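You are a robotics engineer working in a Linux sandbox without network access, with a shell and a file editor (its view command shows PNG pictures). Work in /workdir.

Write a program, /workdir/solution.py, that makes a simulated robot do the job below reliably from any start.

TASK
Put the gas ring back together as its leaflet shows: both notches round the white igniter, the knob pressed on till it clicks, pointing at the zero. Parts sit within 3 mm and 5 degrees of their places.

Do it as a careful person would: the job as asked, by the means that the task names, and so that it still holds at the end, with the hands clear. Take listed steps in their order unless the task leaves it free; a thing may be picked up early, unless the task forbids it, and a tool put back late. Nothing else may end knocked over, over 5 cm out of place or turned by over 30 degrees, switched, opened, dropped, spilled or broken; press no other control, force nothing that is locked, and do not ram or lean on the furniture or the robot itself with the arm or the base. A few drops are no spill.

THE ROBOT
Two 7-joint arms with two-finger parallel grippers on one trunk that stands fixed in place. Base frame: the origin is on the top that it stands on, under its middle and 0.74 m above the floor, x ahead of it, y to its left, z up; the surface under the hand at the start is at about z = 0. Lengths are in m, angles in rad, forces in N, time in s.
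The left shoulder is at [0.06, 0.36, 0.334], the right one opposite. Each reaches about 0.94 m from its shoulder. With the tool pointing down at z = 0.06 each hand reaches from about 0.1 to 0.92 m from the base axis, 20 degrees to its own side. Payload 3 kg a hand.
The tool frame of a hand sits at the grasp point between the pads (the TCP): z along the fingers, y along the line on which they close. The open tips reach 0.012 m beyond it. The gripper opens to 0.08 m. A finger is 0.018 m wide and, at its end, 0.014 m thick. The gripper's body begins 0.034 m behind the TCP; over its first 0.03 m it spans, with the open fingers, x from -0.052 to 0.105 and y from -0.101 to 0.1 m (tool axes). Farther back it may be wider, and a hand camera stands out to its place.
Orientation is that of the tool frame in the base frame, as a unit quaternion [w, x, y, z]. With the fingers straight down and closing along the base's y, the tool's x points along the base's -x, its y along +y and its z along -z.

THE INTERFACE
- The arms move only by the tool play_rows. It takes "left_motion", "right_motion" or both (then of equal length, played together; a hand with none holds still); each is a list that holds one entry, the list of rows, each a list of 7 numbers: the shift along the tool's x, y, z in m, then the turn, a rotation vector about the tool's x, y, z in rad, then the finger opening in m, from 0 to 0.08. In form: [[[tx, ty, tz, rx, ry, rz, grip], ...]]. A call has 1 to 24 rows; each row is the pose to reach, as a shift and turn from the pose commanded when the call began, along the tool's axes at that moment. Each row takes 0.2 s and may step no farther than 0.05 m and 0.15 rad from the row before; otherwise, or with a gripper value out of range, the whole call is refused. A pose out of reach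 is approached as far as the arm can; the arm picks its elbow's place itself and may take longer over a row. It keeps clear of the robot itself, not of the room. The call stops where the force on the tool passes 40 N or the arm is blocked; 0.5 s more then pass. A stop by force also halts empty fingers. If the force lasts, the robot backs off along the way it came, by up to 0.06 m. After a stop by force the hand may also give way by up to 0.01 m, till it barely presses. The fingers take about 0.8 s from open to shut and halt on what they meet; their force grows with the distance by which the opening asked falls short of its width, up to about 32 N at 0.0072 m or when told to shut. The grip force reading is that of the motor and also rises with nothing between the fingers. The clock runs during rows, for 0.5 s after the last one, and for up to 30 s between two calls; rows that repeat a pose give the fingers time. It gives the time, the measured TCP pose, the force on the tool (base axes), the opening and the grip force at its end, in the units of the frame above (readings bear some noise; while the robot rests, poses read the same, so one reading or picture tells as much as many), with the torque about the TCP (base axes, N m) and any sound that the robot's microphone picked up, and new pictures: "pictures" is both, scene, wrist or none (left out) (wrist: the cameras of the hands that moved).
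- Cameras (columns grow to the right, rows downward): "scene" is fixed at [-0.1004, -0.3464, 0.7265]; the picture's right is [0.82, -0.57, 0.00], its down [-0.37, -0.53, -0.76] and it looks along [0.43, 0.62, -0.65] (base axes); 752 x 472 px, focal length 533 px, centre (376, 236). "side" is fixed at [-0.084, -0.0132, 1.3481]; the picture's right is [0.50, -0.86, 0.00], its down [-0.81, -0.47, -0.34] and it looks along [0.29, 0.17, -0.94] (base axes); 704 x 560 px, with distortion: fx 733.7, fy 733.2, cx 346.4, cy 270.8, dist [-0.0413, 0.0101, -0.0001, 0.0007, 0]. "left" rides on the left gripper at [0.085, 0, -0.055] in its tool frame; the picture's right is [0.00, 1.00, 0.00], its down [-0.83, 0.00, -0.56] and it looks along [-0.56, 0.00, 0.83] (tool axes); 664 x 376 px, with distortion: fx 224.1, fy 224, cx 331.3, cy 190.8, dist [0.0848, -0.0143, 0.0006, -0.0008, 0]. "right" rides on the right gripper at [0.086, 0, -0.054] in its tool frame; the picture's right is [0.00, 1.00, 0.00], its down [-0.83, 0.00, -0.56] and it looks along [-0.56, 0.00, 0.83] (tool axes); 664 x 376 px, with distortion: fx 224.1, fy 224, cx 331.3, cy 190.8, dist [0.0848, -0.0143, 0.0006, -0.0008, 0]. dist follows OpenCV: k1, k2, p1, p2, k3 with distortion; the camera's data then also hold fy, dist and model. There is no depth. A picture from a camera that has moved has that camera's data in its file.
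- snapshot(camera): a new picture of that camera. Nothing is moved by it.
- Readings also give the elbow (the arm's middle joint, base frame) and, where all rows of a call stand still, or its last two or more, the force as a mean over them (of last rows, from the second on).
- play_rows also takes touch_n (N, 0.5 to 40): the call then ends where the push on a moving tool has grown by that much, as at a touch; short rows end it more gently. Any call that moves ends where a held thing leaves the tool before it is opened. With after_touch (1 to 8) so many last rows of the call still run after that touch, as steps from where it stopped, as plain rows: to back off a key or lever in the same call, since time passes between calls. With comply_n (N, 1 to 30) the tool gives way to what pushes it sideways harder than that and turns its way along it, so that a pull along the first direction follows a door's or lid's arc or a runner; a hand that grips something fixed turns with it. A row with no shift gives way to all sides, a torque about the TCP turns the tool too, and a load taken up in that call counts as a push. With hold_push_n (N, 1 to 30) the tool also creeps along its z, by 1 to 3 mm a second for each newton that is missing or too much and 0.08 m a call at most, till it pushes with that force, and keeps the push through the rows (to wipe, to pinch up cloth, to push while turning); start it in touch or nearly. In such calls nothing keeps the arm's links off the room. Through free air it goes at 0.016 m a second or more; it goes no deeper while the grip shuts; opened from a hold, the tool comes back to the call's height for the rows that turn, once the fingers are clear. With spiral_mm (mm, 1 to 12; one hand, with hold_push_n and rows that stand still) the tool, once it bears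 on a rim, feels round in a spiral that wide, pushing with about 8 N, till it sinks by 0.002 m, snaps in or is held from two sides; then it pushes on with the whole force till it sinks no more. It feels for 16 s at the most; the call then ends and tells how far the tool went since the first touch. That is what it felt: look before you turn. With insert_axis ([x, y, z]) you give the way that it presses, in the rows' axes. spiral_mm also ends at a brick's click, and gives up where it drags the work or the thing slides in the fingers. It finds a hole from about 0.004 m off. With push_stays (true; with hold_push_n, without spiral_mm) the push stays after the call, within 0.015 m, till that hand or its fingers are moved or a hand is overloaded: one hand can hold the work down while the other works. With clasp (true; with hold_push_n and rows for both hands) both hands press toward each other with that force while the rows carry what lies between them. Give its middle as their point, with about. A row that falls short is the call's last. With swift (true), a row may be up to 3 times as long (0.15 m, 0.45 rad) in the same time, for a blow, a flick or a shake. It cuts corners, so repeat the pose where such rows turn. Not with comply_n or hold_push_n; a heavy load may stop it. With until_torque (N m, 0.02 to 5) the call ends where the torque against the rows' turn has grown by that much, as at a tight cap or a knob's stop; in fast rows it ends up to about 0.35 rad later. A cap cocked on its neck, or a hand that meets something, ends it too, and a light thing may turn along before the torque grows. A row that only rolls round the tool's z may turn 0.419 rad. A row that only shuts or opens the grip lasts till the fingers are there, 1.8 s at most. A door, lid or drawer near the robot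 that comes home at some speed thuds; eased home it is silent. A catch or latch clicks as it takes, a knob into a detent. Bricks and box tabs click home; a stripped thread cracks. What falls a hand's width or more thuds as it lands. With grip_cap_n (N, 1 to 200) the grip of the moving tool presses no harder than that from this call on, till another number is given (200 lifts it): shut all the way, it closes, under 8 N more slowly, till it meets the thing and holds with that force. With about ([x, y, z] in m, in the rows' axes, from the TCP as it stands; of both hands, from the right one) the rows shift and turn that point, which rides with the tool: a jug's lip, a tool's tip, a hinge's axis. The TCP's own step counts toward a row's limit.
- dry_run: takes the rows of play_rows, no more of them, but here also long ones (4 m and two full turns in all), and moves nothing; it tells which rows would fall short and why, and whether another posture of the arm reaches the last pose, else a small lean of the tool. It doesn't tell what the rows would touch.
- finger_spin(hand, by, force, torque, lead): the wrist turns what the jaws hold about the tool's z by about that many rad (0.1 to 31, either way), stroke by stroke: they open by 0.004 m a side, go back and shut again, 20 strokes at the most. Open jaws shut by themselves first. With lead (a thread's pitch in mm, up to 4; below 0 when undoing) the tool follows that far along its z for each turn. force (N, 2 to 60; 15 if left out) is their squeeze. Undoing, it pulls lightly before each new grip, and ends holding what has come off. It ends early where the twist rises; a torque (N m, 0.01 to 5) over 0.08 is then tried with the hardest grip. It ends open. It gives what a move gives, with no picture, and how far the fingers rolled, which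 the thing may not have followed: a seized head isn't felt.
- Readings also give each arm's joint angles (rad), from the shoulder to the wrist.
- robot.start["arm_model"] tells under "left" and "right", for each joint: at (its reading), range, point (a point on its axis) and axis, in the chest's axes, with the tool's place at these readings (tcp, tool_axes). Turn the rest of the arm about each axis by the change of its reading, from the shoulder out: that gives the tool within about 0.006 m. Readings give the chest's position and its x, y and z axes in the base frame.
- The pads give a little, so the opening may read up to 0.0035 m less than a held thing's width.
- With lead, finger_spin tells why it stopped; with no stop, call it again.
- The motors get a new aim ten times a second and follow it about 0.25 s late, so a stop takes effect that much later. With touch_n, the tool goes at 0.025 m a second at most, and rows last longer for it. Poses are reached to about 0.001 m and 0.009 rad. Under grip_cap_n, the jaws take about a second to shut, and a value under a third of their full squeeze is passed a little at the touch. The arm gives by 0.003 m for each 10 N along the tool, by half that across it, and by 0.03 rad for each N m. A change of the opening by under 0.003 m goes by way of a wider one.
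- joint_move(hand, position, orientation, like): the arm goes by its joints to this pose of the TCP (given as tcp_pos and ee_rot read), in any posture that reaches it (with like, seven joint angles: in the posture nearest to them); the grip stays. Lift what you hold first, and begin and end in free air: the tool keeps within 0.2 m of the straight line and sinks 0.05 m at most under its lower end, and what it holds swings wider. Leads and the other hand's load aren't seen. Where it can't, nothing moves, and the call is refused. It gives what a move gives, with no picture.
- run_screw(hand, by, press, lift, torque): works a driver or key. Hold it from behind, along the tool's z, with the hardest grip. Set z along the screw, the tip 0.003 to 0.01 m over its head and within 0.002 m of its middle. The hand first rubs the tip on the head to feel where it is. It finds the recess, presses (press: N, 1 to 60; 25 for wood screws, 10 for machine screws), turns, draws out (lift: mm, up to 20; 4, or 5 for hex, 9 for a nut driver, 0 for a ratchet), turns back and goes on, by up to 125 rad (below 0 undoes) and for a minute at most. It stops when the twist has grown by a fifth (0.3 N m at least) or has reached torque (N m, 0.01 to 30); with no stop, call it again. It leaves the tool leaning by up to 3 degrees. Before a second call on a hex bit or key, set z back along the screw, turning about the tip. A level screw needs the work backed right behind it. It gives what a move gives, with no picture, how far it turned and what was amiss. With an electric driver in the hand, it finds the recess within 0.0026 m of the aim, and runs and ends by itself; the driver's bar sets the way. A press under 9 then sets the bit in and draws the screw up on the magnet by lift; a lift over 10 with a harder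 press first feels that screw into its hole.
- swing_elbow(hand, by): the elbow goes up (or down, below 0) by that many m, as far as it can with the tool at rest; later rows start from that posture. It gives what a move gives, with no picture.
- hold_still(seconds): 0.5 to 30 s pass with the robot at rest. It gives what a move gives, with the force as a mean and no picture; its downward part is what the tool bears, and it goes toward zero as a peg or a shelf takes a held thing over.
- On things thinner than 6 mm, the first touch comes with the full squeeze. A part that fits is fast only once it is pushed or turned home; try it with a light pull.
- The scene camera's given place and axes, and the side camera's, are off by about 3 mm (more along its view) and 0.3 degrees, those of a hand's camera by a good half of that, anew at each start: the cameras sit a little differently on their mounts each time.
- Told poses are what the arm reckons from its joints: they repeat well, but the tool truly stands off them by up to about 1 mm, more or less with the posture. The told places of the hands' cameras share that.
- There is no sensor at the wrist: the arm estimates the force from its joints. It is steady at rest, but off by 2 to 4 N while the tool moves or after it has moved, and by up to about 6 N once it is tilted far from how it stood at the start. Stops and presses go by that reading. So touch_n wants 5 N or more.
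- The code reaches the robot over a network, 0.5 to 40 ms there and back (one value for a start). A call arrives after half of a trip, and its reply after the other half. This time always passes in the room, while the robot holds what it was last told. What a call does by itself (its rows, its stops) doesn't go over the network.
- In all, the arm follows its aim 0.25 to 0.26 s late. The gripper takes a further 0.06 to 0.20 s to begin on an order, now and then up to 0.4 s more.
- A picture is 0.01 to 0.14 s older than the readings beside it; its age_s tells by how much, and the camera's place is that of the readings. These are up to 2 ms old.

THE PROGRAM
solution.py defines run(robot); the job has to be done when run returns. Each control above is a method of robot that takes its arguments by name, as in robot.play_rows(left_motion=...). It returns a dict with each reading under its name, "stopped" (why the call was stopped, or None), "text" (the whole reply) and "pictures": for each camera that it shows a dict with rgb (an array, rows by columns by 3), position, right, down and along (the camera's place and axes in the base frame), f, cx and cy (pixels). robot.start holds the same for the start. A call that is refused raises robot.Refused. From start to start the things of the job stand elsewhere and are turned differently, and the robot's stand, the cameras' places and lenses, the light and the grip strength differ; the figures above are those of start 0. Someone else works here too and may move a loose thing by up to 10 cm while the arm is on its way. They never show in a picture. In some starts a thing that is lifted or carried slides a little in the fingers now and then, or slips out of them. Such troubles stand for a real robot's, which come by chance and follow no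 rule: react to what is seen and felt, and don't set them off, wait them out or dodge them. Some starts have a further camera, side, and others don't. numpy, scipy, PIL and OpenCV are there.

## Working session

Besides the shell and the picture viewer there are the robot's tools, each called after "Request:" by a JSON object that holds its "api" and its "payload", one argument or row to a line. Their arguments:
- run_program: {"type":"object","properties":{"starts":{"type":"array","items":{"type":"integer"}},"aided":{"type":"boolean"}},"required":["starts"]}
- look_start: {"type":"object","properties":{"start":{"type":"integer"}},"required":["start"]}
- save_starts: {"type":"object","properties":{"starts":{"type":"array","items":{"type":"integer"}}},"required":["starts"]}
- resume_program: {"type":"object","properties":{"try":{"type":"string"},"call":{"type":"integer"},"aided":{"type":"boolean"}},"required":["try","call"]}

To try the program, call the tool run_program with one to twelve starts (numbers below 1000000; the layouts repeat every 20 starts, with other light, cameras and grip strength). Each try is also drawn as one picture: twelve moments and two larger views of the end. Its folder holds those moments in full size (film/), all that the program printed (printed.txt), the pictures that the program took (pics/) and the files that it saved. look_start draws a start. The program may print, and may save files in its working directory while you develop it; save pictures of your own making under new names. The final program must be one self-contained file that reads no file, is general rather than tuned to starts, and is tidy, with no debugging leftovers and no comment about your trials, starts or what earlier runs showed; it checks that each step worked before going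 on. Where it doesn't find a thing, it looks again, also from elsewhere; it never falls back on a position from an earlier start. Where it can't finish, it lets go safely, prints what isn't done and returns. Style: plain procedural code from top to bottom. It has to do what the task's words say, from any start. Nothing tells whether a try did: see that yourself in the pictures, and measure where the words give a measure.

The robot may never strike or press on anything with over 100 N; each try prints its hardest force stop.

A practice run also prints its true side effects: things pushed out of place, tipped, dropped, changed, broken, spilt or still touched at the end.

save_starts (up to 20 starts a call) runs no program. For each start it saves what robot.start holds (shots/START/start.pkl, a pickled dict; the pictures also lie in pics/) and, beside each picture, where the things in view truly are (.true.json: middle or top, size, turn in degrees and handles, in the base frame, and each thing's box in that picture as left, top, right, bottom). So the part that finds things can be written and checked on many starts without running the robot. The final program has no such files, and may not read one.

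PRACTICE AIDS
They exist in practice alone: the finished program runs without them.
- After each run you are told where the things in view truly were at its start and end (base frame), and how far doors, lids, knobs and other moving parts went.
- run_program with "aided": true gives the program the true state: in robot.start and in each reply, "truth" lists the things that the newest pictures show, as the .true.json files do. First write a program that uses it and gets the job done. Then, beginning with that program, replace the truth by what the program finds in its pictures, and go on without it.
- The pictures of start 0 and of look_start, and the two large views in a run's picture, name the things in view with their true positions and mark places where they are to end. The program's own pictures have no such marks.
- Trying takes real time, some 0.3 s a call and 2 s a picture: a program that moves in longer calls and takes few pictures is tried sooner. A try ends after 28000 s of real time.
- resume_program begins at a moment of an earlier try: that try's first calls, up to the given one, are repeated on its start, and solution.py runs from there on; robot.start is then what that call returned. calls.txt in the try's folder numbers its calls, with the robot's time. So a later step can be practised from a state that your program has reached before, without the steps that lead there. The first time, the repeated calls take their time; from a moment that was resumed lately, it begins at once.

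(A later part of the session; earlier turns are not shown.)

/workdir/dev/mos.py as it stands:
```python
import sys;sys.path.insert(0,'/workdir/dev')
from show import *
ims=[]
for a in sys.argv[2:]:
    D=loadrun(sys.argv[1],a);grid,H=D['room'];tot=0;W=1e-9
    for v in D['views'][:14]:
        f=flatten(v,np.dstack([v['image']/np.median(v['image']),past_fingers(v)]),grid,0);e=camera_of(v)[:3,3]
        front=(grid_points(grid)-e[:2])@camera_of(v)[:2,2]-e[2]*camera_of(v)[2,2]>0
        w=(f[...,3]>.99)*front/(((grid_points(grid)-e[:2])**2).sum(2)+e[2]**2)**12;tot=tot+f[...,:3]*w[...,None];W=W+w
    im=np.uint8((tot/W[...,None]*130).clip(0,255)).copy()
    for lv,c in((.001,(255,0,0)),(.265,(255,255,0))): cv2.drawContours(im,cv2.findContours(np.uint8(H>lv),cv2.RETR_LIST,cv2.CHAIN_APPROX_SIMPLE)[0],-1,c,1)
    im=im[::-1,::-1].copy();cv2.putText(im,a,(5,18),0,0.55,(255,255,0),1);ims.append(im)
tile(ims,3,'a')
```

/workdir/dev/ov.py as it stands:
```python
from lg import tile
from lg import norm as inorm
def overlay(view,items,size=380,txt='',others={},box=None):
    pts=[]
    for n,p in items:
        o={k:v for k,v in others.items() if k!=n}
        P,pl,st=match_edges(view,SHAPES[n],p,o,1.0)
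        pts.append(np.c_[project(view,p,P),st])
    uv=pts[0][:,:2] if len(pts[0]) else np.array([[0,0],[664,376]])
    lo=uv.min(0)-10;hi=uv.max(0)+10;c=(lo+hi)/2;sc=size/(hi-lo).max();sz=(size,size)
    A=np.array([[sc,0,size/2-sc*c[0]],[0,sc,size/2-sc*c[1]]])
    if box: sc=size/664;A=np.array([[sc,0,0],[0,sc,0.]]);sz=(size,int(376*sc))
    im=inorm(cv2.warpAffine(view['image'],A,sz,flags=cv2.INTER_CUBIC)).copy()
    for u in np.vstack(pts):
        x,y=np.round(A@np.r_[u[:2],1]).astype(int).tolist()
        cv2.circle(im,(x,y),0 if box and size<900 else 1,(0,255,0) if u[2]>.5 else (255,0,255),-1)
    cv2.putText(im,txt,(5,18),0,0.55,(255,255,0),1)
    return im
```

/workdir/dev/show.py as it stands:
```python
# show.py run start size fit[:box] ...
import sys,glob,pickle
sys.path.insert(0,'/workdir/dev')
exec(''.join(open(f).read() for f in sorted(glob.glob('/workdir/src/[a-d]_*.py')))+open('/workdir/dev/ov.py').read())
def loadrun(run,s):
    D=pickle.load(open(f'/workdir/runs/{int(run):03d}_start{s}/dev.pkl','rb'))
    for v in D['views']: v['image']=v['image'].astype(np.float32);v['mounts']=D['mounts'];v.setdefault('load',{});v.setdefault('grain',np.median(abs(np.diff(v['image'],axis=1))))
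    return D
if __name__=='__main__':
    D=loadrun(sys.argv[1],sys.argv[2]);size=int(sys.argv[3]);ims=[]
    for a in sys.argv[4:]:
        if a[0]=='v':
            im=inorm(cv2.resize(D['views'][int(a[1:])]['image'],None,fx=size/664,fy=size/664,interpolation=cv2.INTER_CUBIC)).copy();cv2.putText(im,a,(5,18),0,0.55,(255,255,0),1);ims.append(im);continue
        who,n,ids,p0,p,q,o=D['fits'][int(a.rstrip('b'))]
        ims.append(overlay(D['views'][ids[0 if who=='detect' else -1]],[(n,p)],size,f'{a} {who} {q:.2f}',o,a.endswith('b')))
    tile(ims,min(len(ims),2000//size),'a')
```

Request:
{"api": "run_program", "payload": {
  "starts": [4,6,7,8,9,10,12,15],
  "aided": true
}}

```text
start 4: the program ran to its end; ended at 395 s after 277 calls; force stops 0; side effects: none; picture: runs/016_start4/film.png
truly, at the start (base frame, m): drip pan middle [0.226, -0.191, 0.007], turned 22.0 degrees; burner crown middle [0.455, 0.305, 0.011], turned -117.0 degrees; burner cap middle [0.479, 0.21, 0.007], turned 9.0 degrees; pan support middle [0.251, 0.244, 0.025], turned 46.0 degrees; coffee pot star middle [0.397, -0.174, 0.006], turned 133.0 degrees; knob collar middle [0.487, -0.356, 0.004], turned 19.0 degrees; gas knob middle [0.557, -0.365, 0.011], turned 110.0 degrees; gas ring leaflet middle [0.626, -0.035, 0.133], turned -91.0 degrees; tall peg middle [0.414, -0.437, 0.062], turned 90.0 degrees; short peg middle [0.414, -0.393, 0.041], turned 90.0 degrees; tall peg middle [0.37, -0.393, 0.062], turned 90.0 degrees; short peg middle [0.37, -0.437, 0.041], turned 90.0 degrees; short peg middle [0.326, -0.393, 0.041], turned 90.0 degrees; short peg middle [0.326, -0.437, 0.041], turned 90.0 degrees; tall peg middle [0.282, -0.393, 0.062], turned 90.0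 degrees; tall peg middle [0.282, -0.437, 0.062], turned 90.0 degrees
truly, at the end (base frame, m): drip pan middle [0.362, 0.01, 0.065], turned -90.0 degrees; burner crown middle [0.363, 0.01, 0.075], turned -90.0 degrees; burner cap middle [0.362, 0.01, 0.086], turned -21.0 degrees; pan support middle [0.362, 0.01, 0.083], turned 0.0 degrees; coffee pot star middle [0.363, 0.01, 0.106], turned -180.0 degrees; knob collar middle [0.243, 0.009, 0.062], turned 50.0 degrees; gas knob middle [0.243, 0.01, 0.078], turned -91.0 degrees; tall peg middle [0.414, -0.437, 0.062], turned 90.0 degrees; tall peg middle [0.37, -0.393, 0.062], turned 90.0 degrees; short peg middle [0.414, -0.393, 0.041], turned 90.0 degrees; short peg middle [0.37, -0.437, 0.041], turned 90.0 degrees; short peg middle [0.326, -0.437, 0.041], turned 90.0 degrees; tall peg middle [0.282, -0.437, 0.062], turned 90.0 degrees; short peg middle [0.326, -0.393, 0.041], turned 90.0 degrees; tall peg middle [0.282, -0.393, 0.062], turned 90.0 degrees; toy pail middle [0.436, 0.4, 0.017], turned 120.0 degrees
The gas ring is back together.

start 6: the program ran to its end; ended at 444 s after 292 calls; force stops 0; side effects: none; picture: runs/016_start6/film.png
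truly, at the start (base frame, m): drip pan middle [0.13, -0.204, 0.007], turned -129.0 degrees; burner crown middle [0.411, 0.203, 0.011], turned -28.0 degrees; burner cap middle [0.43, 0.3, 0.007], turned -119.0 degrees; pan support middle [0.248, 0.245, 0.025], turned 22.0 degrees; coffee pot star middle [0.368, -0.165, 0.006], turned 145.0 degrees; knob collar middle [0.426, -0.371, 0.004], turned -50.0 degrees; gas knob middle [0.413, -0.28, 0.011], turned -165.0 degrees; gas ring leaflet middle [0.58, 0.01, 0.133], turned -90.0 degrees; tall peg middle [0.364, -0.437, 0.062], turned 90.0 degrees; short peg middle [0.364, -0.393, 0.041], turned 90.0 degrees; tall peg middle [0.32, -0.393, 0.062], turned 90.0 degrees; saucer rack leaflet middle [0.58, -0.65, 0.133], turned -90.0 degrees; short peg middle [0.32, -0.437, 0.041], turned 90.0 degrees; short peg middle [0.276, -0.393, 0.041], turned 90.0 degrees; short peg middle [0.276, -0.437, 0.041], turned 90.0 degrees; peg holder middle [0.276, -0.415, 0.011], turned -90.0 degrees
truly, at the end (base frame, m): drip pan middle [0.312, 0.011, 0.065], turned -90.0 degrees; burner crown middle [0.311, 0.009, 0.075], turned -90.0 degrees; burner cap middle [0.312, 0.01, 0.086], turned -179.0 degrees; pan support middle [0.312, 0.01, 0.083], turned 0.0 degrees; coffee pot star middle [0.312, 0.011, 0.106], turned -180.0 degrees; knob collar middle [0.194, 0.011, 0.062], turned 162.0 degrees; gas knob middle [0.193, 0.01, 0.078], turned -90.0 degrees; tall peg middle [0.364, -0.437, 0.062], turned 90.0 degrees; tall peg middle [0.32, -0.393, 0.062], turned 90.0 degrees; short peg middle [0.364, -0.393, 0.041], turned 90.0 degrees; short peg middle [0.32, -0.437, 0.041], turned 90.0 degrees; toy pail middle [0.386, 0.4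, 0.017], turned 120.0 degrees; roof knob middle [0.376, 0.46, 0.009], turned 90.0 degrees; short peg middle [0.276, -0.437, 0.041], turned 90.0 degrees; short peg middle [0.276, -0.393, 0.041], turned 90.0 degrees; roof knob middle [0.376, 0.515, 0.009], turned 90.0 degrees
The gas ring is back together.

start 7: the program ran to its end; ended at 613 s after 371 calls; force stops 0; side effects: none; picture: runs/016_start7/film.png
truly, at the start (base frame, m): drip pan middle [0.251, -0.18, 0.007], turned -6.0 degrees; burner crown middle [0.364, 0.241, 0.011], turned -32.0 degrees; burner cap middle [0.48, 0.307, 0.007], turned 91.0 degrees; pan support middle [0.217, 0.266, 0.025], turned -98.0 degrees; coffee pot star middle [0.413, -0.178, 0.006], turned 123.0 degrees; knob collar middle [0.383, -0.3, 0.004], turned -58.0 degrees; gas knob middle [0.482, -0.406, 0.011], turned 166.0 degrees; gas ring leaflet middle [0.63, -0.03, 0.133], turned -89.0 degrees; tall peg middle [0.414, -0.437, 0.062], turned 90.0 degrees; short peg middle [0.414, -0.393, 0.041], turned 90.0 degrees; tall peg middle [0.37, -0.393, 0.062], turned 90.0 degrees; gas ring middle [0.346, 0.01, 0.042], turned -90.0 degrees; short peg middle [0.37, -0.437, 0.041], turned 90.0 degrees; short peg middle [0.326, -0.393, 0.041], turned 90.0 degrees; short peg middle [0.326, -0.437, 0.041], turned 90.0 degrees; tall peg middle [0.282, -0.393, 0.062], turned 90.0 degrees
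truly, at the end (base frame, m): drip pan middle [0.361, 0.01, 0.065], turned -89.0 degrees; burner crown middle [0.362, 0.01, 0.075], turned -90.0 degrees; burner cap middle [0.362, 0.01, 0.086], turned 106.0 degrees; pan support middle [0.362, 0.01, 0.083], turned -180.0 degrees; coffee pot star middle [0.363, 0.01, 0.106], turned -180.0 degrees; knob collar middle [0.243, 0.01, 0.062], turned 31.0 degrees; gas knob middle [0.243, 0.01, 0.078], turned -91.0 degrees; tall peg middle [0.414, -0.437, 0.062], turned 90.0 degrees; tall peg middle [0.37, -0.393, 0.062], turned 90.0 degrees; short peg middle [0.414, -0.393, 0.041], turned 90.0 degrees; short peg middle [0.37, -0.437, 0.041], turned 90.0 degrees; short peg middle [0.326, -0.437, 0.041], turned 90.0 degrees; tall peg middle [0.282, -0.437, 0.062], turned 90.0 degrees; short peg middle [0.326, -0.393, 0.041], turned 90.0 degrees; tall peg middle [0.282, -0.393, 0.062], turned 90.0 degrees; toy pail middle [0.436, 0.4, 0.017], turned 120.0 degrees
The gas ring is back together.

start 8: the program ran to its end; ended at 437 s after 233 calls; force stops 0; side effects: none; picture: runs/016_start8/film.png
truly, at the start (base frame, m): drip pan middle [0.203, 0.073, 0.007], turned -85.0 degrees; burner crown middle [0.441, 0.513, 0.011], turned -13.0 degrees; burner cap middle [0.422, 0.611, 0.007], turned -1.0 degrees; pan support middle [0.236, 0.567, 0.025], turned 91.0 degrees; coffee pot star middle [0.389, 0.143, 0.006], turned 107.0 degrees; knob collar middle [0.27, 0.194, 0.004], turned -103.0 degrees; gas knob middle [0.479, 0.036, 0.011], turned -56.0 degrees; tall peg middle [0.414, -0.087, 0.062], turned 90.0 degrees; short peg middle [0.414, -0.043, 0.041], turned 90.0 degrees; tall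 peg middle [0.37, -0.043, 0.062], turned 90.0 degrees; short peg middle [0.37, -0.087, 0.041], turned 90.0 degrees; gas ring middle [0.346, 0.36, 0.042], turned -90.0 degrees; saucer rack leaflet middle [0.63, -0.3, 0.133], turned -90.0 degrees; toy pail middle [0.436, 0.75, 0.017], turned 120.0 degrees; short peg middle [0.326, -0.043, 0.041], turned 90.0 degrees; short peg middle [0.326, -0.087, 0.041], turned 90.0 degrees
truly, at the end (base frame, m): drip pan middle [0.28, 0.139, 0.014], turned -75.0 degrees; burner crown middle [0.441, 0.513, 0.011], turned -13.0 degrees; burner cap middle [0.422, 0.611, 0.007], turned -1.0 degrees; pan support middle [0.236, 0.567, 0.025], turned 91.0 degrees; coffee pot star middle [0.389, 0.143, 0.006], turned 107.0 degrees; knob collar middle [0.272, 0.198, 0.004], turned -105.0 degrees; gas knob middle [0.479, 0.036, 0.011], turned -56.0 degrees; gas ring leaflet middle [0.633, 0.366, 0.133], turned -91.0 degrees; gas ring middle [0.346, 0.36, 0.042], turned -90.0 degrees; saucer rack leaflet middle [0.63, -0.3, 0.133], turned -90.0 degrees; peg rail middle [0.463, -0.3, 0.009], turned 90.0 degrees; peg rail middle [0.401, -0.3, 0.009], turned 90.0 degrees; drip slab middle [0.281, -0.3, 0.013], turned -90.0 degrees; tall peg middle [0.414, -0.087, 0.062], turned 90.0 degrees
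Not fitted: pan, crown, cap, support, star, collar, knob

start 9: the program ran to its end; ended at 1118 s after 648 calls; force stops 0; side effects: none; picture: runs/016_start9/film.png
truly, at the start (base frame, m): drip pan middle [0.235, -0.272, 0.007], turned 67.0 degrees; burner crown middle [0.413, 0.123, 0.011], turned -27.0 degrees; burner cap middle [0.443, 0.265, 0.007], turned -147.0 degrees; pan support middle [0.14, 0.169, 0.025], turned 176.0 degrees; coffee pot star middle [0.404, -0.227, 0.006], turned 117.0 degrees; knob collar middle [0.549, -0.378, 0.004], turned -170.0 degrees; gas knob middle [0.392, -0.361, 0.011], turned -85.0 degrees; gas ring leaflet middle [0.638, -0.06, 0.133], turned -90.0 degrees; tall peg middle [0.37, -0.443, 0.062], turned 90.0 degrees; tall peg middle [0.414, -0.487, 0.062], turned 90.0 degrees; short peg middle [0.414, -0.443, 0.041], turned 90.0 degrees; tall peg middle [0.282, -0.443, 0.062], turned 90.0 degrees; short peg middle [0.37, -0.487, 0.041], turned 90.0 degrees; short peg middle [0.326, -0.443, 0.041], turned 90.0 degrees; tall peg middle [0.282, -0.487, 0.062], turned 90.0 degrees; short peg middle [0.326, -0.487, 0.041], turned 90.0 degrees
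truly, at the end (base frame, m): drip pan middle [0.362, -0.041, 0.065], turned -91.0 degrees; burner crown middle [0.362, -0.039, 0.075], turned -90.0 degrees; burner cap middle [0.356, -0.035, 0.093], turned 15.0 degrees; pan support middle [0.14, 0.169, 0.025], turned 176.0 degrees; coffee pot star middle [0.404, -0.227, 0.006], turned 117.0 degrees; knob collar middle [0.549, -0.378, 0.004], turned -170.0 degrees; gas knob middle [0.392, -0.361, 0.011], turned -85.0 degrees; grey stone ring middle [0.346, 0.365, 0.006], turned 90.0 degrees; red stone ring middle [0.251, 0.365, 0.006], turned 123.0 degrees; grey stone ring middle [0.346, 0.455, 0.006], turned 112.0 degrees; well leaflet middle [0.629, 0.6, 0.133], turned -90.0 degrees; windlass middle [0.446, 0.594, 0.006], turned -90.0 degrees; roof knob middle [0.426, 0.41, 0.009], turned 90.0 degrees; toy pail middle [0.436, 0.35, 0.017], turned 120.0 degrees; cream stone ring middle [0.251, 0.455, 0.006], turned 101.0 degrees; tie beam middle [0.491, 0.605, 0.005], turned 90.0 degrees
Not fitted: cap, support, star, collar, knob

start 10: the program ran to its end; ended at 423 s after 295 calls; force stops 0; side effects: none; picture: runs/016_start10/film.png
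truly, at the start (base frame, m): drip pan middle [0.206, -0.257, 0.007], turned -104.0 degrees; burner crown middle [0.459, 0.11, 0.011], turned -98.0 degrees; burner cap middle [0.483, 0.28, 0.007], turned 85.0 degrees; pan support middle [0.292, 0.163, 0.025], turned -91.0 degrees; coffee pot star middle [0.415, -0.244, 0.006], turned -149.0 degrees; knob collar middle [0.59, -0.378, 0.004], turned 37.0 degrees; gas knob middle [0.246, -0.373, 0.011], turned 10.0 degrees; tall peg middle [0.414, -0.487, 0.062], turned 90.0 degrees; tall peg middle [0.37, -0.443, 0.062], turned 90.0 degrees; short peg middle [0.414, -0.443, 0.041], turned 90.0 degrees; short peg middle [0.37, -0.487, 0.041], turned 90.0 degrees; short peg middle [0.326, -0.487, 0.041], turned 90.0 degrees; gas ring leaflet middle [0.623, -0.002, 0.133], turned -92.0 degrees; short peg middle [0.326, -0.443, 0.041], turned 90.0 degrees; tall peg middle [0.282, -0.487, 0.062], turned 90.0 degrees; tall peg middle [0.282, -0.443, 0.062], turned 90.0 degrees
truly, at the end (base frame, m): drip pan middle [0.362, -0.04, 0.065], turned -90.0 degrees; burner crown middle [0.362, -0.04, 0.075], turned -90.0 degrees; burner cap middle [0.362, -0.04, 0.086], turned 25.0 degrees; pan support middle [0.362, -0.04, 0.083], turned -90.0 degrees; coffee pot star middle [0.362, -0.041, 0.106], turned -90.0 degrees; knob collar middle [0.243, -0.041, 0.062], turned 117.0 degrees; gas knob middle [0.243, -0.04, 0.078], turned -90.0 degrees; tall peg middle [0.414, -0.487, 0.062], turned 90.0 degrees; tall peg middle [0.37, -0.443, 0.062], turned 90.0 degrees; short peg middle [0.414, -0.443, 0.041], turned 90.0 degrees; short peg middle [0.37, -0.487, 0.041], turned 90.0 degrees; short peg middle [0.326, -0.443,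 0.041], turned 90.0 degrees; tall peg middle [0.282, -0.443, 0.062], turned 90.0 degrees; short peg middle [0.326, -0.487, 0.041], turned 90.0 degrees; tall peg middle [0.282, -0.487, 0.062], turned 90.0 degrees; roof knob middle [0.426, 0.41, 0.009], turned 90.0 degrees
The gas ring is back together.

start 12: the program ran to its end; ended at 303 s after 208 calls; force stops 0; side effects: none; picture: runs/016_start12/film.png
truly, at the start (base frame, m): drip pan middle [0.291, -0.227, 0.007], turned 173.0 degrees; burner crown middle [0.461, 0.268, 0.011], turned 13.0 degrees; burner cap middle [0.45, 0.147, 0.007], turned -135.0 degrees; pan support middle [0.223, 0.196, 0.025], turned 180.0 degrees; coffee pot star middle [0.445, -0.222, 0.006], turned 129.0 degrees; knob collar middle [0.628, -0.344, 0.004], turned 133.0 degrees; gas knob middle [0.474, -0.375, 0.011], turned 15.0 degrees; gas ring leaflet middle [0.635, -0.084, 0.133], turned -89.0 degrees; gas ring middle [0.346, -0.04, 0.042], turned -90.0 degrees; tall peg middle [0.414, -0.487, 0.062], turned 90.0 degrees; tall peg middle [0.37, -0.443, 0.062], turned 90.0 degrees; short peg middle [0.414, -0.443, 0.041], turned 90.0 degrees; short peg middle [0.37, -0.487, 0.041], turned 90.0 degrees; short peg middle [0.326, -0.443, 0.041], turned 90.0 degrees; tall peg middle [0.282, -0.443, 0.062], turned 90.0 degrees; short peg middle [0.326, -0.487, 0.041], turned 90.0 degrees
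truly, at the end (base frame, m): drip pan middle [0.361, -0.039, 0.065], turned -90.0 degrees; burner crown middle [0.362, -0.04, 0.075], turned -90.0 degrees; burner cap middle [0.362, -0.04, 0.086], turned 179.0 degrees; pan support middle [0.363, -0.04, 0.083], turned -180.0 degrees; coffee pot star middle [0.363, -0.039, 0.106], turned -180.0 degrees; knob collar middle [0.628, -0.344, 0.004], turned 133.0 degrees; gas knob middle [0.474, -0.375, 0.011], turned 15.0 degrees; tall peg middle [0.414, -0.487, 0.062], turned 90.0 degrees; tall peg middle [0.37, -0.443, 0.062], turned 90.0 degrees; short peg middle [0.414, -0.443, 0.041], turned 90.0 degrees; short peg middle [0.37, -0.487, 0.041], turned 90.0 degrees; short peg middle [0.326, -0.443, 0.041], turned 90.0 degrees; tall peg middle [0.282, -0.443, 0.062], turned 90.0 degrees; short peg middle [0.326, -0.487, 0.041], turned 90.0 degrees; roof knob middle [0.426, 0.41, 0.009], turned 90.0 degrees; roof knob middle [0.426, 0.465, 0.009], turned 90.0 degrees
Not fitted: collar, knob

start 15: the program ran to its end; ended at 1575 s after 923 calls; force stops 0; side effects: ring grate is still touched; picture: runs/016_start15/film.png
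truly, at the start (base frame, m): drip pan middle [0.297, -0.311, 0.007], turned -77.0 degrees; burner crown middle [0.414, 0.084, 0.011], turned -7.0 degrees; burner cap middle [0.472, 0.181, 0.007], turned 117.0 degrees; pan support middle [0.264, 0.12, 0.025], turned 83.0 degrees; coffee pot star middle [0.453, -0.266, 0.006], turned 6.0 degrees; knob collar middle [0.445, -0.417, 0.004], turned 86.0 degrees; gas knob middle [0.544, -0.408, 0.011], turned 178.0 degrees; gas ring leaflet middle [0.624, -0.116, 0.133], turned -90.0 degrees; tall peg middle [0.37, -0.493, 0.062], turned 90.0 degrees; tall peg middle [0.414, -0.537, 0.062], turned 90.0 degrees; short peg middle [0.414, -0.493, 0.041], turned 90.0 degrees; tall peg middle [0.282, -0.493, 0.062], turned 90.0 degrees; short peg middle [0.326, -0.493, 0.041], turned 90.0 degrees; short peg middle [0.37, -0.537, 0.041], turned 90.0 degrees; tall peg middle [0.282, -0.537, 0.062], turned 90.0 degrees; short peg middle [0.326, -0.537, 0.041], turned 90.0 degrees
truly, at the end (base frame, m): drip pan middle [0.374, -0.089, 0.065], turned -90.0 degrees; burner crown middle [0.375, -0.088, 0.075], turned -91.0 degrees; burner cap middle [0.374, -0.088, 0.086], turned 73.0 degrees; pan support middle [0.375, -0.087, 0.083], turned 89.0 degrees; coffee pot star middle [0.375, -0.087, 0.106], turned 89.0 degrees; knob collar middle [0.256, -0.087, 0.062], turned 85.0 degrees; gas knob middle [0.277, -0.125, 0.077], turned 91.0 degrees; gas ring middle [0.358, -0.088, 0.042], turned -91.0 degrees; tall peg middle [0.37, -0.493, 0.062], turned 90.0 degrees; tall peg middle [0.414, -0.537, 0.062], turned 90.0 degrees; short peg middle [0.414, -0.493, 0.041], turned 90.0 degrees; short peg middle [0.37, -0.537, 0.041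], turned 90.0 degrees; short peg middle [0.326, -0.493, 0.041], turned 90.0 degrees; tall peg middle [0.282, -0.493, 0.062], turned 90.0 degrees; short peg middle [0.326, -0.537, 0.041], turned 90.0 degrees; tall peg middle [0.282, -0.537, 0.062], turned 90.0 degrees
Not fitted: knob
```

```bash
cd /workdir && sed -i "s/elif w\[0\]=='DONE': print(w\[1\],cur,'' if w\[2\]=='True' else 'FAILED');cur=''/elif w[0]=='DONE':\n            if w[2]!='True' or re.search('NO|SL|SE|BAD|RELAY|CARRY|WATCH| D\\\\\\\\d|<\\\\\\\\d+ [^st]|thud',cur) or len(sys.argv)>2: print(w[1],cur,'' if w[2]=='True' else 'FAILED')\n            cur=''/" dev/sum.py; python dev/sum.py 16 | cut -c1-700
```

```text
===== 016_start4
support  | R c146 p0 yaw90 $0.6 SLIDE [-0.28 -0.04 0.31|-0.18 5.61 -0.05] SLIDE [-0.03 0.04 0.09|0.01 1.32 0.03] SLIDE [-0.12 0.01 0.11|0.01 1.56 -0.01] SLIDE [-0.06 -0.01 0.16|0.02 2.13 -0.02] SLIDE [-0.21 0.01 0.15|-0.04 1.82 0.01] SLIDE [-0.05 0.00 0.08|-0.00 1.52 -0.02] SLIDE [-0.11 -0.02 0.08|0.01 1.58 -0.00] SLIDE [-0.02 0.02 0.10|0.04 1.67 0.01] n8 e(0.2 0.2 -0.3 y0 t2) go(-0.5 0.2 -0.7|0.2 -0.1 -0.1) q0.77 
 395 END cpu 40
===== 016_start6
knob  | L c248 p0 yaw-15 $1.2 <271 snap,touch> n5 e(0.0 0.2 0.2 y-91 t0) goNone q0.36 BAD go(-0.1 0.2 -0.1|-0.4 -0.0 0.1) q0.67 
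 444 END cpu 41
===== 016_start7
support  | R c153 p0 yaw90 $0.7 SLIDE [-0.63 -0.04 0.06|-0.14 10.16 -0.06] n5 e(0.5 0.4 -0.4 y-180 t0) go(-0.3 0.2 -0.5|0.2 -0.1 -0.1) q0.79 
knob  | R c252 p-10 yaw30 $9.2 RELAY <266 out of reach> CARRYFAIL (481.9 -404.1 57.8 0.0348 LAID False LAID True | R c279 p20 yaw150 $9.8 RELAY <292 out of reach> CARRYFAIL (482.2 -405.3 59.3 0.0348 LAID False LAID True D20J D22J D22J | R c311 p43 yaw-45 $14.0 RELAY <326 touch> LAID True | L c335 p0 yaw-15 $1.4 <361 snap,touch> n5 e(-0.2 0.3 0.2 y-90 t0) go(-0.2 0.2 -0.4|-0.5 0.0 -0.1) q0.59 
 613 END cpu 57
===== 016_start8
pan  sto.83 sup.90 pan.71 sta.83 cap.94 cro.75 col.85 kno.92 | L c55 p0 yaw-105 $0.4 CARRYFAIL (265.2 60.8 56.1|7 0.0 pan.79 SEARCH pan True T([0.206, 0.069] y-81.0 t0 z0.0) | L c80 p0 yaw-60 $1.1 <91 left the tool> CARRYFAIL (255.6 107.8 56.6| 0.0 pan.54 pan.55 pan.52 pan.52 pan.59 SEARCH pan True T([0.28, 0.13] y-82.0 t6 z-0.002) | R c154 p0 yaw120 $0.8 NOPICK | R c160 p0 yaw-120 $2.2 NOPICK | R c166 p0 yaw120 $0.8 NOPICK | L c179 p0 yaw-15 $1.9 NOPICK | R c190 p0 yaw120 $0.8 <198 touch> NOPICK | R c206 p0 yaw90 $1.2 NOPICK | R c212 p0 yaw90 $1.3 NOPICK | R c219 p0 yaw90 $1.2 NOPICK FAILED
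 437 END cpu 39
===== 016_start9
pan  sto.64 sup.93 pan.64 sta.76 cap.90 cro.72 col.85 kno.87 | L c51 p0 yaw-45 $2.1 NOPICK | L c59 p0 yaw-75 $1.9 NOPICK | L c65 p0 yaw-45 $2.1 <76 left the tool> CARRYFAIL (291.8 -246.8 55.9 0.0 pan.67 SEARCH pan True T([0.277, -0.263] y109.0 t0 z0.0) | L c91 p0 yaw30 $1.9 CARRYFAIL (324.6 -302.2 56.4 0.0 <102 left the tool> D18A pan.58 SEARCH pan True T([0.282, -0.267] y109.0 t0 z0.0) | L c121 p0 yaw-75 $1.9 n5 e(-0.5 -0.6 0.6 y-91 t0) go(0.8 -0.3 -0.3|0.1 -0.5 -0.3) q0.72 
crown  | R c157 p28 yaw60 $5.5 <169 left the tool> CARRYFAIL (411.5 125.0 61.0| 0.0 cro.78 SEARCH crown True T([0.412, 0.124] y-30.0 t0 z0.0) | L c185 p0 yaw-135 $5.5 n5 e(-0.1 0.2 0.0 y-90 t0) go(-0.6 0.4 0.4|-0.2 0.3 0.3) q0.83 
cap  | L c214 p0 yaw-15 $1.6 <226 left the tool> CARRYFAIL (443.1 265.6 55.9| 0.0 cap.29 cap.33 cap.38 D22A D22A D21J D21A D21A D3J cap.77 SEARCH cap True T([0.45, 0.152] y72.0 t180 z0.0) | L c278 p0 yaw165 $1.7 NOPICK | L c293 p0 yaw165 $1.7 NOPICK | R c308 p0 yaw165 $1.7 NOPICK cap.31 cap.34 cap.38 cap.50 cap.42 D11B cap.36 D23A cap.63 SEARCH cap True T([0.448, 0.152] y73.0 t180 z0.0) | R c399 p0 yaw165 $1.8 NOPICK cap.32 cap.33 cap.35 cap.56 SEARCH cap True T([0.448, 0.152] y73.0 t180 z0.0) | R c451 p0 yaw165 $1.8 NOPICK | R c465 p0 yaw165 $1.9 SLIDE [-0.35 -0.32 -0.03|0.28 3.15 -0.81] n5 e(3.7 6.2 -0.7 y15 t177) goNone q0.36 BAD goNone q0.24 BAD cap.08 cap0.00 D11B cap.13 cap0.03 cap.28 
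 <647 out of reach> <648 out of reach> 1118 END cpu 66
===== 016_start10
knob  | R c236 p43 yaw180 $12.8 RELAY LAID True | L c262 p0 yaw-30 $1.1 <285 snap,touch> n5 e(0.0 -0.2 -0.2 y-90 t0) go(-0.2 0.2 0.1|-0.1 0.1 0.1) q0.64 
 423 END cpu 48
===== 016_start12
collar  |PLAN collar None FAILED
 303 END cpu 35
===== 016_start15
cap  | L c113 p0 yaw-105 $1.5 NOPICK cap.87 SEARCH cap True T([0.45, 0.089] y118.0 t0 z0.0) | L c132 p0 yaw-105 $2.6 n5 e(-0.6 -0.1 0.4 y73 t0) go(0.1 0.1 -0.1|0.0 0.1 -0.3) q0.70 
support  | R c164 p0 yaw90 $0.6 <178 left the tool> CARRYFAIL (256.8 74.6 88.5|- 0.0 sup.92 SEARCH support True T([0.265, 0.119] y83.0 t0 z0.0) | L c196 p0 yaw-90 $0.6 n5 e(0.2 -0.1 0.0 y90 t0) go(-0.4 0.3 -0.5|-0.1 -0.1 -0.0) q0.82 
knob  | R c288 p10 yaw15 $2.0 <300 left the tool> CARRYFAIL (542.6 -408.9 58.1 0.0 kno.74 SEARCH knob True T([0.295, -0.265] y-27.0 t180 z0.0) | L c316 p10 yaw-15 $3.3 NOPICK | L c329 p10 yaw-30 $3.3 NOPICK | L c335 p10 yaw30 $4.9 NOPICK kno.61 SEARCH knob True T([0.295, -0.265] y-27.0 t180 z0.0) | L c353 p10 yaw-45 $6.4 NOPICK | L c359 p20 yaw135 $4.5 SLIDE [0.35 -0.39 -0.11|-4.19 -0.18 11.33] SLIDE [0.18 -0.53 0.00|-5.65 -0.14 14.81] SLIDE [3.14 1.09 1.31|50.56 -0.69 -137.67] <385 out of reach> SLIDE [3.44 -0.91 -2.49|-14.45 -2.55 35.80] SLIDE [-2.15 -1.17 3.09|-6.46 -1.79 14.02] <390 touch> SLIDE [0.12 -0.29 -0.04|-2.67 -0.01 5.41] <392 touch> SLIDE [0.05 0.47 0.01|4.35 -0.20 -9.29] <394 
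 <920 out of reach> 1575 END cpu 85
```

```bash
cd /workdir && grep -E "close_in cap|is_seated cap|detect cap" runs/016_start9/log.txt | awk '{print $2,$3,$5,$6}' | tr '\n' ';' | cut -c1-900; echo; grep -E "close_in knob|detect knob" runs/016_start15/log.txt | awk '{print $2,$3,$5,$6}' | head -14| tr '\n' ';'; echo; grep -E "is_seated cap" runs/016_start{9,4}/log.txt | cut -c1-90; grep -E "CALL (266|292)" runs/016_start7/log.txt | cut -c1-330;  python dev/t9.py 16 12 collar | head -16
```

```text
f6 detect q0.90 (443.1;f88 close_in v67/1 q0.78;f89 close_in v67/1 q0.77;f90 close_in v68/1 q0.85;f91 close_in v68/2 q0.82;f92 close_in v69/1 q0.86;f93 close_in v69/3 q0.83;f95 detect q0.29 (449.2;f96 detect q0.33 (449.2;f97 detect q0.38 (447.7;f98 detect q0.77 (448.4;f99 close_in v81/1 q0.60;f100 close_in v81/1 q0.63;f101 close_in v82/1 q0.49;f102 close_in v82/2 q0.52;f103 close_in v83/1 q0.44;f104 close_in v83/3 q0.47;f106 close_in v85/1 q0.55;f107 close_in v85/1 q0.64;f108 close_in v86/1 q0.50;f109 close_in v86/2 q0.55;f110 close_in v87/1 q0.41;f111 close_in v87/3 q0.49;f113 close_in v89/1 q0.34;f114 detect q0.31 (447.8;f115 detect q0.34 (447.5;f116 detect q0.38 (449.7;f117 detect q0.50 (447.9;f118 detect q0.42 (446.0;f119 detect q0.36 (445.5;f120 detect q0.63 (447.1;f121 close_in v108/1 q0.33;f122 detect q0.32 (447.8;f123 detect q0.33 (447.0;f124 detect q0.35 (445.6;f125 detect q0.56

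f9 detect q0.92 (543.6;f177 close_in v104/1 q0.83;f178 close_in v104/1 q0.83;f179 close_in v105/1 q0.86;f180 close_in v105/2 q0.87;f181 close_in v106/1 q0.78;f182 close_in v106/3 q0.84;f184 detect q0.74 (293.8;f185 close_in v111/1 q0.55;f186 close_in v111/1 q0.55;f187 close_in v112/1 q0.62;f188 close_in v112/2 q0.62;f189 close_in v113/1 q0.53;f190 close_in v113/3 q0.58;
runs/016_start9/log.txt:  846   f157 is_seated cap v135/2 q0.36 [-1.15 -0.91 -0.10|0.09 0.
runs/016_start9/log.txt:  860   f159 is_seated cap v138/3 q0.24 [-1.26 -1.02 -0.03|-0.00 -
runs/016_start4/log.txt:  209   f84 is_seated cap v55/2 q0.72 [0.01 -0.17 0.03|-0.08 0.12 
  424 CALL 266 play_rows right [-0.7, -1.3, -0.6] 0.0348 right hand out of reach, approached as far as the arm can: row 11 (row 11: joint 1, 2 at its end (1 is at the shoulder); short by 0.005 m and 0.017 rad)
  472 CALL 292 play_rows right [-0.1, 0.6, 0.2] 0.0348 right hand out of reach, approached as far as the arm can: row 14 (row 14: joint 1 at its end (1 is at the shoulder); short by 0.023 m and 0.087 rad)
     -180     -135     -90      -45      0        45       90       135      
 -20 ........................................................................
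 -15 ........................................................................
 -10 ........................................................................
  -5 ........................................................................
   0 ........................................................................
   5 ........................................................................
  10 ........................................................................
  15 ........................................................................
  20 ........................................................................
  25 ........................................................................
  30 ........................................................................
  35 ........................................................................
  40 ........................................................................
  45 ........................................................................
  50 ........................................................................
```

```bash
cd /workdir && python dev/mos.py 16 12 && cp v/a.png v/m.png && python dev/show.py 16 9 280 98 100 104 157 && cp v/a.png v/b.png && python dev/show.py 16 15 280 184 186 190 && python - <<'E'
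import cv2,numpy as np
a,b,m=[cv2.imread(f'/workdir/v/{n}.png') for n in 'abm']
o=np.zeros((560,1120+560,3),np.uint8);o[:280,:1120]=b[:280,:1120];o[280:,:840]=a[:280,:840];o[:380,1120:]=m[:380,:560]
cv2.imwrite('/workdir/v/a.png',o)
E
```

```text
(no output)
```

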